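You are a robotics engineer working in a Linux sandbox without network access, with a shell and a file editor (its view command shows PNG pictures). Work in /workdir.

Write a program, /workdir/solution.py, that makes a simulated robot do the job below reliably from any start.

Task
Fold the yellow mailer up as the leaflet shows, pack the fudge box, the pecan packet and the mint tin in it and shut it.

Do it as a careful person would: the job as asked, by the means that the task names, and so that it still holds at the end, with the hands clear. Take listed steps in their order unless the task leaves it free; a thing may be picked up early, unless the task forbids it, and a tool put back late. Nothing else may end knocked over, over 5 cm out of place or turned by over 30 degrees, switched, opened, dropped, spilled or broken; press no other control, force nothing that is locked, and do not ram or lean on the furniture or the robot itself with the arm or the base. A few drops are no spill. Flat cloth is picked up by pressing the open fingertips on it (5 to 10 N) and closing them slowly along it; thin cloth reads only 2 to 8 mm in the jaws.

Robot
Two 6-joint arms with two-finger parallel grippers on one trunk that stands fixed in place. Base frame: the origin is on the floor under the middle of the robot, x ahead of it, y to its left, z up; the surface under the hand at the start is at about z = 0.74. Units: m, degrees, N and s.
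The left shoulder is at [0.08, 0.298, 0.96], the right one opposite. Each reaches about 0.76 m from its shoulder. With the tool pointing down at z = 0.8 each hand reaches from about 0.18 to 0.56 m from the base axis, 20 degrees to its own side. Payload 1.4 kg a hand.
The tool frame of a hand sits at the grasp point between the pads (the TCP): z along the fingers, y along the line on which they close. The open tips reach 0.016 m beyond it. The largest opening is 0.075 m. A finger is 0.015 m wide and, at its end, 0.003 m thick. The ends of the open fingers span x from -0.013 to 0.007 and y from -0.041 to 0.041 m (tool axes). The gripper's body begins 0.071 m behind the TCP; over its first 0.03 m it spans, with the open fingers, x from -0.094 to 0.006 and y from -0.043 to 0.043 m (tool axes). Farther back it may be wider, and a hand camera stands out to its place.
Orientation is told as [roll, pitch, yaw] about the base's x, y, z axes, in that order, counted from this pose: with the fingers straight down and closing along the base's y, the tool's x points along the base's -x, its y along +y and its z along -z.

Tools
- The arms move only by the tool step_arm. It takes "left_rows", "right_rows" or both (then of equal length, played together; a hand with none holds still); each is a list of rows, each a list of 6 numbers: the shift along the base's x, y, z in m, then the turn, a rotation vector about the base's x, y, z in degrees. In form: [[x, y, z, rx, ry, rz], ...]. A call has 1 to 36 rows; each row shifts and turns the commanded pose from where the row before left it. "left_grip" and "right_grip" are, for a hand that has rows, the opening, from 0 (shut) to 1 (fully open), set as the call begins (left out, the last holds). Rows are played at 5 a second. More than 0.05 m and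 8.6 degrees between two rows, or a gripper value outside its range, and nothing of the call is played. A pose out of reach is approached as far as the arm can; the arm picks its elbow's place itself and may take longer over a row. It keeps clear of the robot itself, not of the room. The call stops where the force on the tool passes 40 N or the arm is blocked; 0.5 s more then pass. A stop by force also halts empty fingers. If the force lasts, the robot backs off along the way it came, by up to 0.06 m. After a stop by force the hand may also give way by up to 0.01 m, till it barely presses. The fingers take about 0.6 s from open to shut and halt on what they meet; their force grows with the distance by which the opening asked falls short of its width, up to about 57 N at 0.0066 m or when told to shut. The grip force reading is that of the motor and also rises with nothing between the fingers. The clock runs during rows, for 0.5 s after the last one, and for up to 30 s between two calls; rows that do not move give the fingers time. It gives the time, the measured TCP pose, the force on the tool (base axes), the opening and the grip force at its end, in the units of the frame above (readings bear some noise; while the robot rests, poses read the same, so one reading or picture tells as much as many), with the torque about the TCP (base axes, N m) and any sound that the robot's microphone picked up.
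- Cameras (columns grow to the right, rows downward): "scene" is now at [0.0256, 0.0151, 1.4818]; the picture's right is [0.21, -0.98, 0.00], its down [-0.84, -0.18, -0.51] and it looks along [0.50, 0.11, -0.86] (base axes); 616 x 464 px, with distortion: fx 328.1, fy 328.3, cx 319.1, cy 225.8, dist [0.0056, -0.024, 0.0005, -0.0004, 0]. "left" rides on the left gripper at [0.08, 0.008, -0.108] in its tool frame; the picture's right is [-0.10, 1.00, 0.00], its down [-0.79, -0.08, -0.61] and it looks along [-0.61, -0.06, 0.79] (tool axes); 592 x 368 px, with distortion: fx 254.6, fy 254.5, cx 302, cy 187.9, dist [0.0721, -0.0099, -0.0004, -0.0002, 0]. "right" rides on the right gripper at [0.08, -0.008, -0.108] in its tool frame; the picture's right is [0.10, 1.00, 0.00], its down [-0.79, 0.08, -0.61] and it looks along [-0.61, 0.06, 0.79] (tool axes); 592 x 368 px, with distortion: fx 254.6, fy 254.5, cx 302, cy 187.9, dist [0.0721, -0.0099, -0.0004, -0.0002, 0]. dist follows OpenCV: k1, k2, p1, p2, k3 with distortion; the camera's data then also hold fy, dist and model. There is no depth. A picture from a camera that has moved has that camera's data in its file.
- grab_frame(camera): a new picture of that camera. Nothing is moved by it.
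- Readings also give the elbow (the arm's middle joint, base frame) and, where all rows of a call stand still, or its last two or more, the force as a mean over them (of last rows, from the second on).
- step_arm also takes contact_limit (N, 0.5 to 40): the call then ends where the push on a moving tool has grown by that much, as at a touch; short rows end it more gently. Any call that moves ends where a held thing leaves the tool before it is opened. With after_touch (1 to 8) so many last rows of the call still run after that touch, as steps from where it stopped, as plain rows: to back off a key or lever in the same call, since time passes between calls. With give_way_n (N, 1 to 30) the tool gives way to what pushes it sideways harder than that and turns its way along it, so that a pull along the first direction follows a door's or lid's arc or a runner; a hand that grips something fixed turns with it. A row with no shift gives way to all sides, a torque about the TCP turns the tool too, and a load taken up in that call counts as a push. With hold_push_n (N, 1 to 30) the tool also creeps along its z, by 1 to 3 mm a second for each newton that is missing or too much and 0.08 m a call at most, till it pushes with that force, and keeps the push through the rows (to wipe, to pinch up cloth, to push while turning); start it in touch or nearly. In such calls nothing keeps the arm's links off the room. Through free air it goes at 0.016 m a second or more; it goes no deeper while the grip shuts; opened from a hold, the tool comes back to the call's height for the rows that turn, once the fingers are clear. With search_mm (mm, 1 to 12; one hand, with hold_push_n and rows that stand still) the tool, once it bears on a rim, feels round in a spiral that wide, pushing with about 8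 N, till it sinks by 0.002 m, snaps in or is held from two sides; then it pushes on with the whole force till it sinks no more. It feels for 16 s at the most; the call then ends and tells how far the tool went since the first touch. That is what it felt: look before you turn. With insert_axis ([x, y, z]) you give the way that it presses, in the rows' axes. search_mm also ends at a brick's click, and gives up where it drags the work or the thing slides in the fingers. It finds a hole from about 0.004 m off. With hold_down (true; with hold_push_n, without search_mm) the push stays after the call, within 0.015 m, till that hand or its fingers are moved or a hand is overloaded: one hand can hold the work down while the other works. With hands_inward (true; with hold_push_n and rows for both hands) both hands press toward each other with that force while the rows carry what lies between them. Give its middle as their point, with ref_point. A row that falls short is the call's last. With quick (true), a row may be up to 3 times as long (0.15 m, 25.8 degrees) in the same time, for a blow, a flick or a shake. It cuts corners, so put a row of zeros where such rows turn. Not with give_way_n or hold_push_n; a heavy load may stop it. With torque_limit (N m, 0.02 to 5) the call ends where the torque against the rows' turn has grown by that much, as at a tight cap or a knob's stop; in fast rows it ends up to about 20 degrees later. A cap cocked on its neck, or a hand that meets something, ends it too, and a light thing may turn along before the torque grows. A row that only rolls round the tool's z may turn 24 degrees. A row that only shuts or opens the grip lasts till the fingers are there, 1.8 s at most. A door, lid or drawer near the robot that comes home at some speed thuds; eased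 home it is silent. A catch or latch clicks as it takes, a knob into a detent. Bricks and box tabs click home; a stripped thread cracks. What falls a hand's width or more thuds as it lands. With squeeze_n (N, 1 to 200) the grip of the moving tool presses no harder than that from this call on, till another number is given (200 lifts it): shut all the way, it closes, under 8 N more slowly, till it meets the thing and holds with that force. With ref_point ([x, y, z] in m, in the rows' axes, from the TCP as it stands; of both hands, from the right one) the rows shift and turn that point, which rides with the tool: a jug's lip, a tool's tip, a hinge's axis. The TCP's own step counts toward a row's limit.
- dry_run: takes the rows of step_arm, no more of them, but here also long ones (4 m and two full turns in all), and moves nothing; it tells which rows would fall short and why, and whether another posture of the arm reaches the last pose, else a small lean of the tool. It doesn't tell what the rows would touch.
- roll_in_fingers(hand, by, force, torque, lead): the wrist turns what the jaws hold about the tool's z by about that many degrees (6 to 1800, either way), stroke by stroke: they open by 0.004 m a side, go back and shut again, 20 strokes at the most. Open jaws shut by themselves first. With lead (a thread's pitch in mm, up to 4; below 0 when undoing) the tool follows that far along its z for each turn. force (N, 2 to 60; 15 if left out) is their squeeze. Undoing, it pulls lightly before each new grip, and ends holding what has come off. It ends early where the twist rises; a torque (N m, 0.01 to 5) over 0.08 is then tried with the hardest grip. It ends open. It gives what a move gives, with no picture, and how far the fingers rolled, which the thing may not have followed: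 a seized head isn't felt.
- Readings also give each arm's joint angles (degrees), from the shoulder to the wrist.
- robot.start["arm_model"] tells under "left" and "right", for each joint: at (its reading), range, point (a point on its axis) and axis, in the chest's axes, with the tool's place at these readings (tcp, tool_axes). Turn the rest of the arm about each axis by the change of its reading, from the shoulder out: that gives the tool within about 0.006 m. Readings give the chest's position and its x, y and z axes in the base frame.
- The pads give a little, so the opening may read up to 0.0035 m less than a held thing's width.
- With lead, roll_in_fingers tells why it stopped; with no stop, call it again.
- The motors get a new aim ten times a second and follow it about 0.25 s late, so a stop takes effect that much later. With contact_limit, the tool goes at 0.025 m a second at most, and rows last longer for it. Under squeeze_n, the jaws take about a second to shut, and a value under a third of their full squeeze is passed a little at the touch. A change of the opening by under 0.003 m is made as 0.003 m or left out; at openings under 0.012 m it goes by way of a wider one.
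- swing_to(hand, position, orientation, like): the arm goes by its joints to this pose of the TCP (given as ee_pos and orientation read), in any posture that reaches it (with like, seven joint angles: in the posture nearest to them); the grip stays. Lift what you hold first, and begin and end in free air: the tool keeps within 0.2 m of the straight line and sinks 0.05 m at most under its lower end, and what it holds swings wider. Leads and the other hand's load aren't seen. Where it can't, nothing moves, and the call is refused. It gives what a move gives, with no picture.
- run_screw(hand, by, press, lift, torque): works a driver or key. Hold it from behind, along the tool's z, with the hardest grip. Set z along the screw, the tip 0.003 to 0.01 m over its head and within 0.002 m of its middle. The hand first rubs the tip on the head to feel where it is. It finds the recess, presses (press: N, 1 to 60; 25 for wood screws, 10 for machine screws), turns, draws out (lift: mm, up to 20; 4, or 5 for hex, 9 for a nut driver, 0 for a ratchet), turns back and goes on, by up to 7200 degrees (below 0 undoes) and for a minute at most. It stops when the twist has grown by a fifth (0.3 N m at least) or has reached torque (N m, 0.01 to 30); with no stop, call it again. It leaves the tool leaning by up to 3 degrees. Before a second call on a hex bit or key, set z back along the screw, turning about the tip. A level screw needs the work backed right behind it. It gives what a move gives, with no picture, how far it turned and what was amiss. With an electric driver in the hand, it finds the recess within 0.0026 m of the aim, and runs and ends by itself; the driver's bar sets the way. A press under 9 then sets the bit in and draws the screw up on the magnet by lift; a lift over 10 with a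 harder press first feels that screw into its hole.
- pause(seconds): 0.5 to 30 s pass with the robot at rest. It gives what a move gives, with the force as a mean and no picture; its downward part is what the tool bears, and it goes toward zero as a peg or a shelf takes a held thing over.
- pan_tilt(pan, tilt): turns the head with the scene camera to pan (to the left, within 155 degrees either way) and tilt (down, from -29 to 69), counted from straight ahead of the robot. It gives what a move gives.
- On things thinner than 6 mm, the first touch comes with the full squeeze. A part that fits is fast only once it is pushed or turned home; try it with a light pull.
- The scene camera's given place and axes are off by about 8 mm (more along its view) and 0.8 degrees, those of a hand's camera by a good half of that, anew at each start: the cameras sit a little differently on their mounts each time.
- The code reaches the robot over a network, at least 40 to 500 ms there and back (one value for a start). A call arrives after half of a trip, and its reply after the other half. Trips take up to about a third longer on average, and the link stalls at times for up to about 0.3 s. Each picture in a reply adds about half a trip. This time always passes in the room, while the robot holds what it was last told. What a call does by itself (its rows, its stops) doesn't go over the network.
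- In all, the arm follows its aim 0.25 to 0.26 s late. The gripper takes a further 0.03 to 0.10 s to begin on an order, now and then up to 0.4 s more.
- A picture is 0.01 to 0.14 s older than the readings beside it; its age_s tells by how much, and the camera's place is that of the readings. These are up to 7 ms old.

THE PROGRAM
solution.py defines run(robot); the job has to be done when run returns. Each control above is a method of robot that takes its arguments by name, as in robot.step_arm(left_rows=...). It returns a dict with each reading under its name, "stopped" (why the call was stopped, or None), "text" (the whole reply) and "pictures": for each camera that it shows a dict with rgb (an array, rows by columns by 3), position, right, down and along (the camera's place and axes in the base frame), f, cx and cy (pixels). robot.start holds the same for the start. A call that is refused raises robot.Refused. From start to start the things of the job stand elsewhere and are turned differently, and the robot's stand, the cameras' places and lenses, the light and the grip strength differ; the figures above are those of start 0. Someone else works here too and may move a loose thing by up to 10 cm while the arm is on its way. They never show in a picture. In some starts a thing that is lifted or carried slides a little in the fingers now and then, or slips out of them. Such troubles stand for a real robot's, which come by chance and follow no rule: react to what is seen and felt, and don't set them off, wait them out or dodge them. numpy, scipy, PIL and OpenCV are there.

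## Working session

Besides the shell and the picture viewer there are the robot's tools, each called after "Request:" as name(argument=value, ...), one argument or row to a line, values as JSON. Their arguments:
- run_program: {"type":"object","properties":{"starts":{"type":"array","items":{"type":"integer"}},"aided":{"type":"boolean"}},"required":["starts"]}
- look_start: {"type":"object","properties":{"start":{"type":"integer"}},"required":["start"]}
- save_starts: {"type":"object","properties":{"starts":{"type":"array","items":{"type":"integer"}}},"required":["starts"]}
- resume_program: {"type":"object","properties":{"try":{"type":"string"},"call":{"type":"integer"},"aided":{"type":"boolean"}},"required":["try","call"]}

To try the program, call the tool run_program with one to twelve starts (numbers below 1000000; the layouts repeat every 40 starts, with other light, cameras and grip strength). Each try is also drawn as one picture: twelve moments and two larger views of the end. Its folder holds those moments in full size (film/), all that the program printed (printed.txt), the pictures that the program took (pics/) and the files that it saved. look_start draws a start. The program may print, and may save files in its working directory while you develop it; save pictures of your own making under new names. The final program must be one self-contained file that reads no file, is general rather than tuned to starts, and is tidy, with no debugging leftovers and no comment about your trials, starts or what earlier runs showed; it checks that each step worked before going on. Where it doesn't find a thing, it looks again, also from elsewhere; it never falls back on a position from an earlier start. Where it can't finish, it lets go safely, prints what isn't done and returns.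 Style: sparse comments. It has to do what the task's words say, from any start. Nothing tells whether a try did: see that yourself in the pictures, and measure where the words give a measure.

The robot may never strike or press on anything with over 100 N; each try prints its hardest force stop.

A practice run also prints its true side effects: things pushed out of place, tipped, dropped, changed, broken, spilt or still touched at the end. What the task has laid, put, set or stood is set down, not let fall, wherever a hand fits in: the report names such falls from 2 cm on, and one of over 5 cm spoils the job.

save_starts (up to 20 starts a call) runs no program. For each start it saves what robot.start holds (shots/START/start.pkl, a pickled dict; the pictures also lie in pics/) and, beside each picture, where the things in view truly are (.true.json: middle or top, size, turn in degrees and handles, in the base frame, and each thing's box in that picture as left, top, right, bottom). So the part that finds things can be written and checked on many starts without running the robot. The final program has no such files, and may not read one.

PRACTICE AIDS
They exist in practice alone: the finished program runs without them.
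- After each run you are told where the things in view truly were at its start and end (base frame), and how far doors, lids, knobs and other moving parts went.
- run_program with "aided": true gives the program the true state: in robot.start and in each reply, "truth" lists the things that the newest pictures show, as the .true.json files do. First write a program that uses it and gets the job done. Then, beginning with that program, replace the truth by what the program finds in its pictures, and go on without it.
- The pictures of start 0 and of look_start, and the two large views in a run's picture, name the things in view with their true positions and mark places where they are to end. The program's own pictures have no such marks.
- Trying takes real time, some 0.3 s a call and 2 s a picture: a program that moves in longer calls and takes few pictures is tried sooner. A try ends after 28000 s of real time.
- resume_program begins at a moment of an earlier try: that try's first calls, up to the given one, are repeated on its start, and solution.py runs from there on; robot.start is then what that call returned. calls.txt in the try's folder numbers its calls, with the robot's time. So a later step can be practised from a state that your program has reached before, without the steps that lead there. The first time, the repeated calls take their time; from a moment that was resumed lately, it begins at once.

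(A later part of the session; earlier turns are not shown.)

View /workdir/tmp/packs141.png

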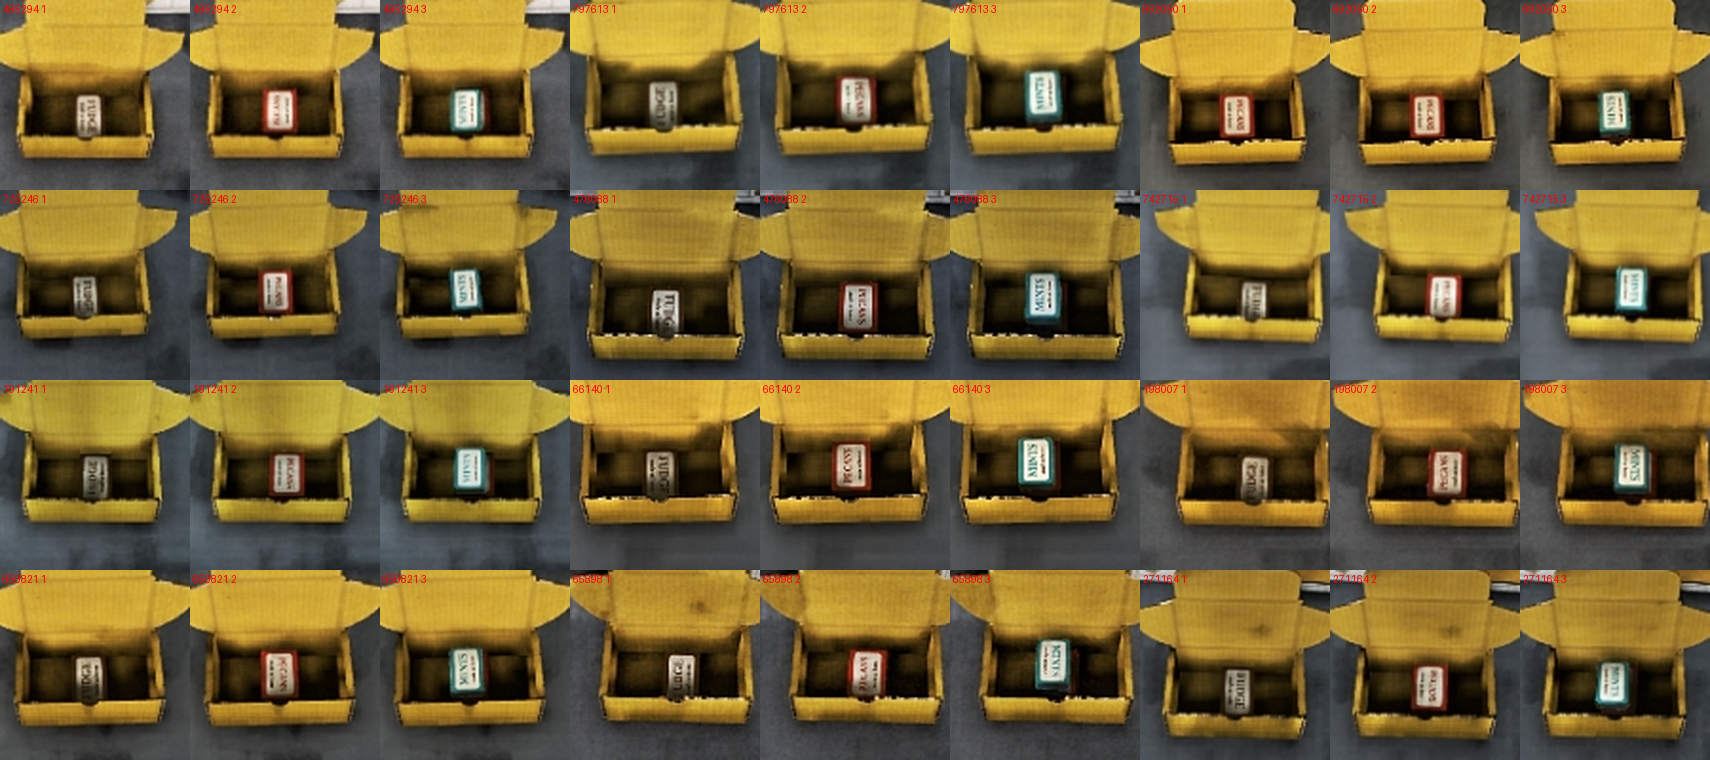

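```bash
cd /workdir; python3 - <<'E'
from PIL import Image, ImageDraw
import glob
def files(n): return sorted(glob.glob(f'runs/141_start{n}/pics/*.png'),key=lambda f:int(f.split('/')[-1].split('_')[0]))
a=files(692050); ka=''.join(f.split('_')[-1][0] for f in a); b=files(742715); kb=''.join(f.split('_')[-1][0] for f in b)
i=ka.index('lsrsssr')+2; j=ka.rindex('rssssrsssssr'); k=kb.index('rslsssslrl')+2
sel=[a[i-1],a[i],a[i+3],a[i+4], a[j-1],a[j],a[j+4],a[j+5], b[k-1],b[k],b[k+4],b[k+7]]
W=Image.new('RGB',(4*440,3*330))
for m,f in enumerate(sel):
    im=Image.open(f).convert('RGB').resize((440,330)); ImageDraw.Draw(im).text((3,3),f[14:].replace('/pics',''),fill='red'); W.paste(im,((m%4)*440,(m//4)*330))
W.save('tmp/retry141.png')
E
```

```text
(no output)
```

View /workdir/tmp/retry141.png

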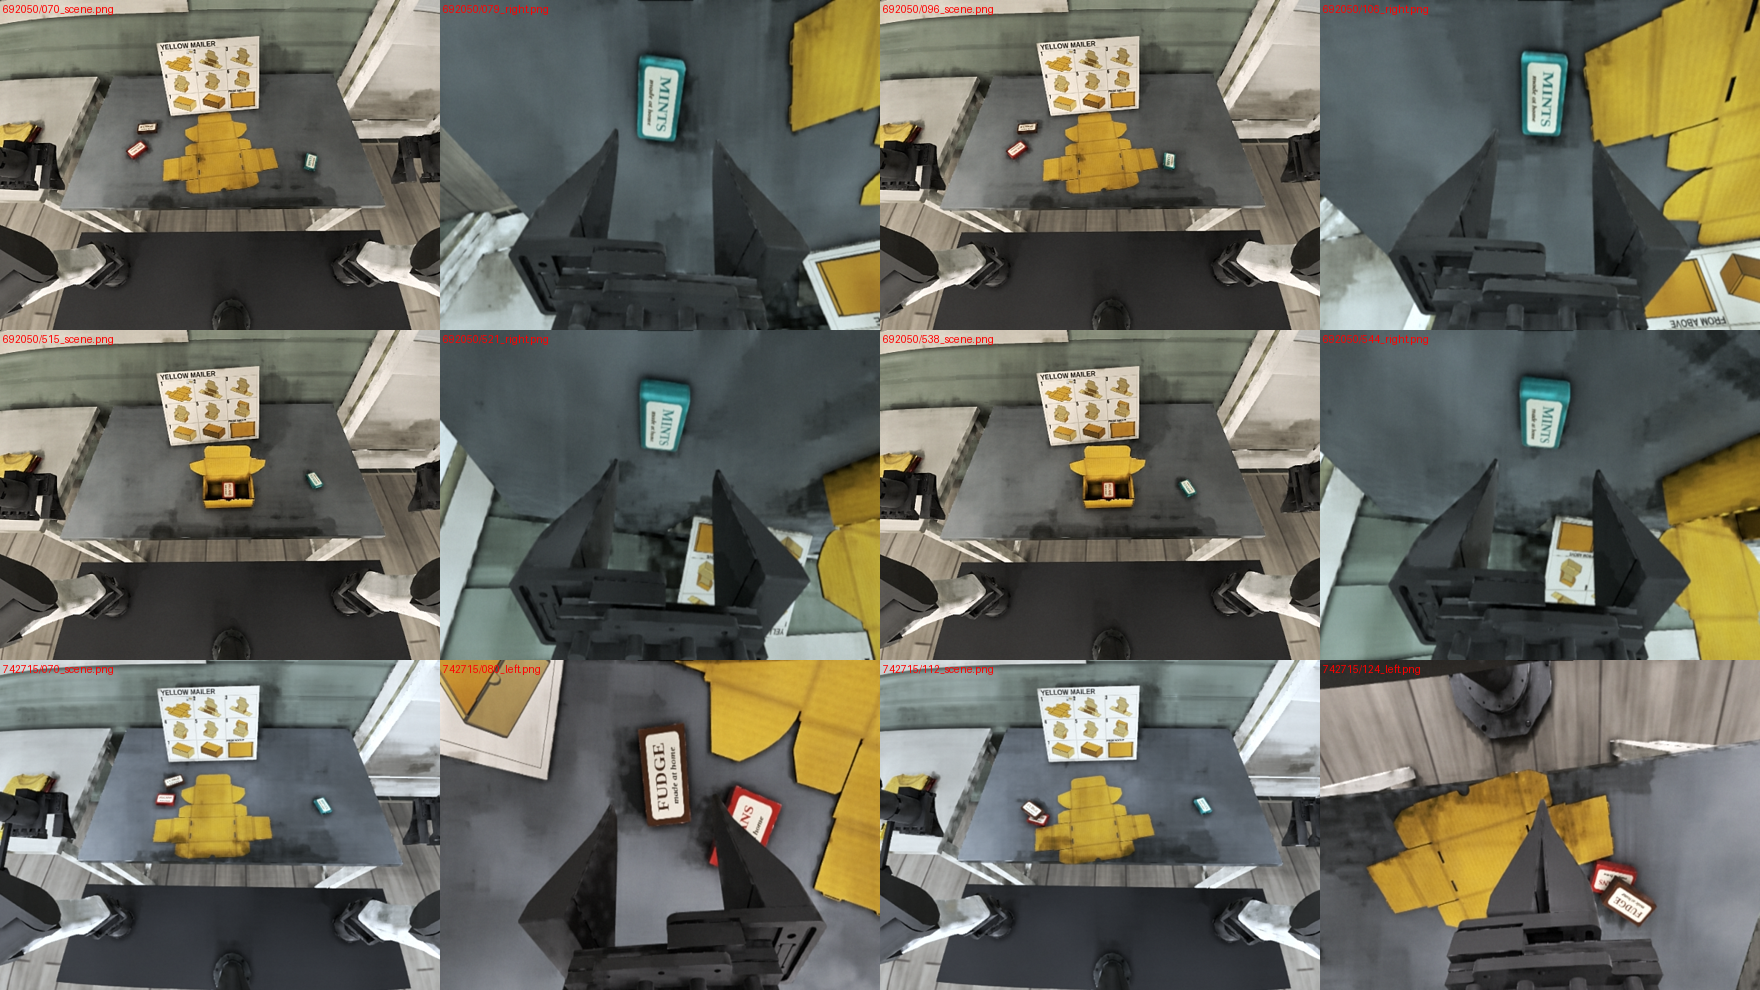

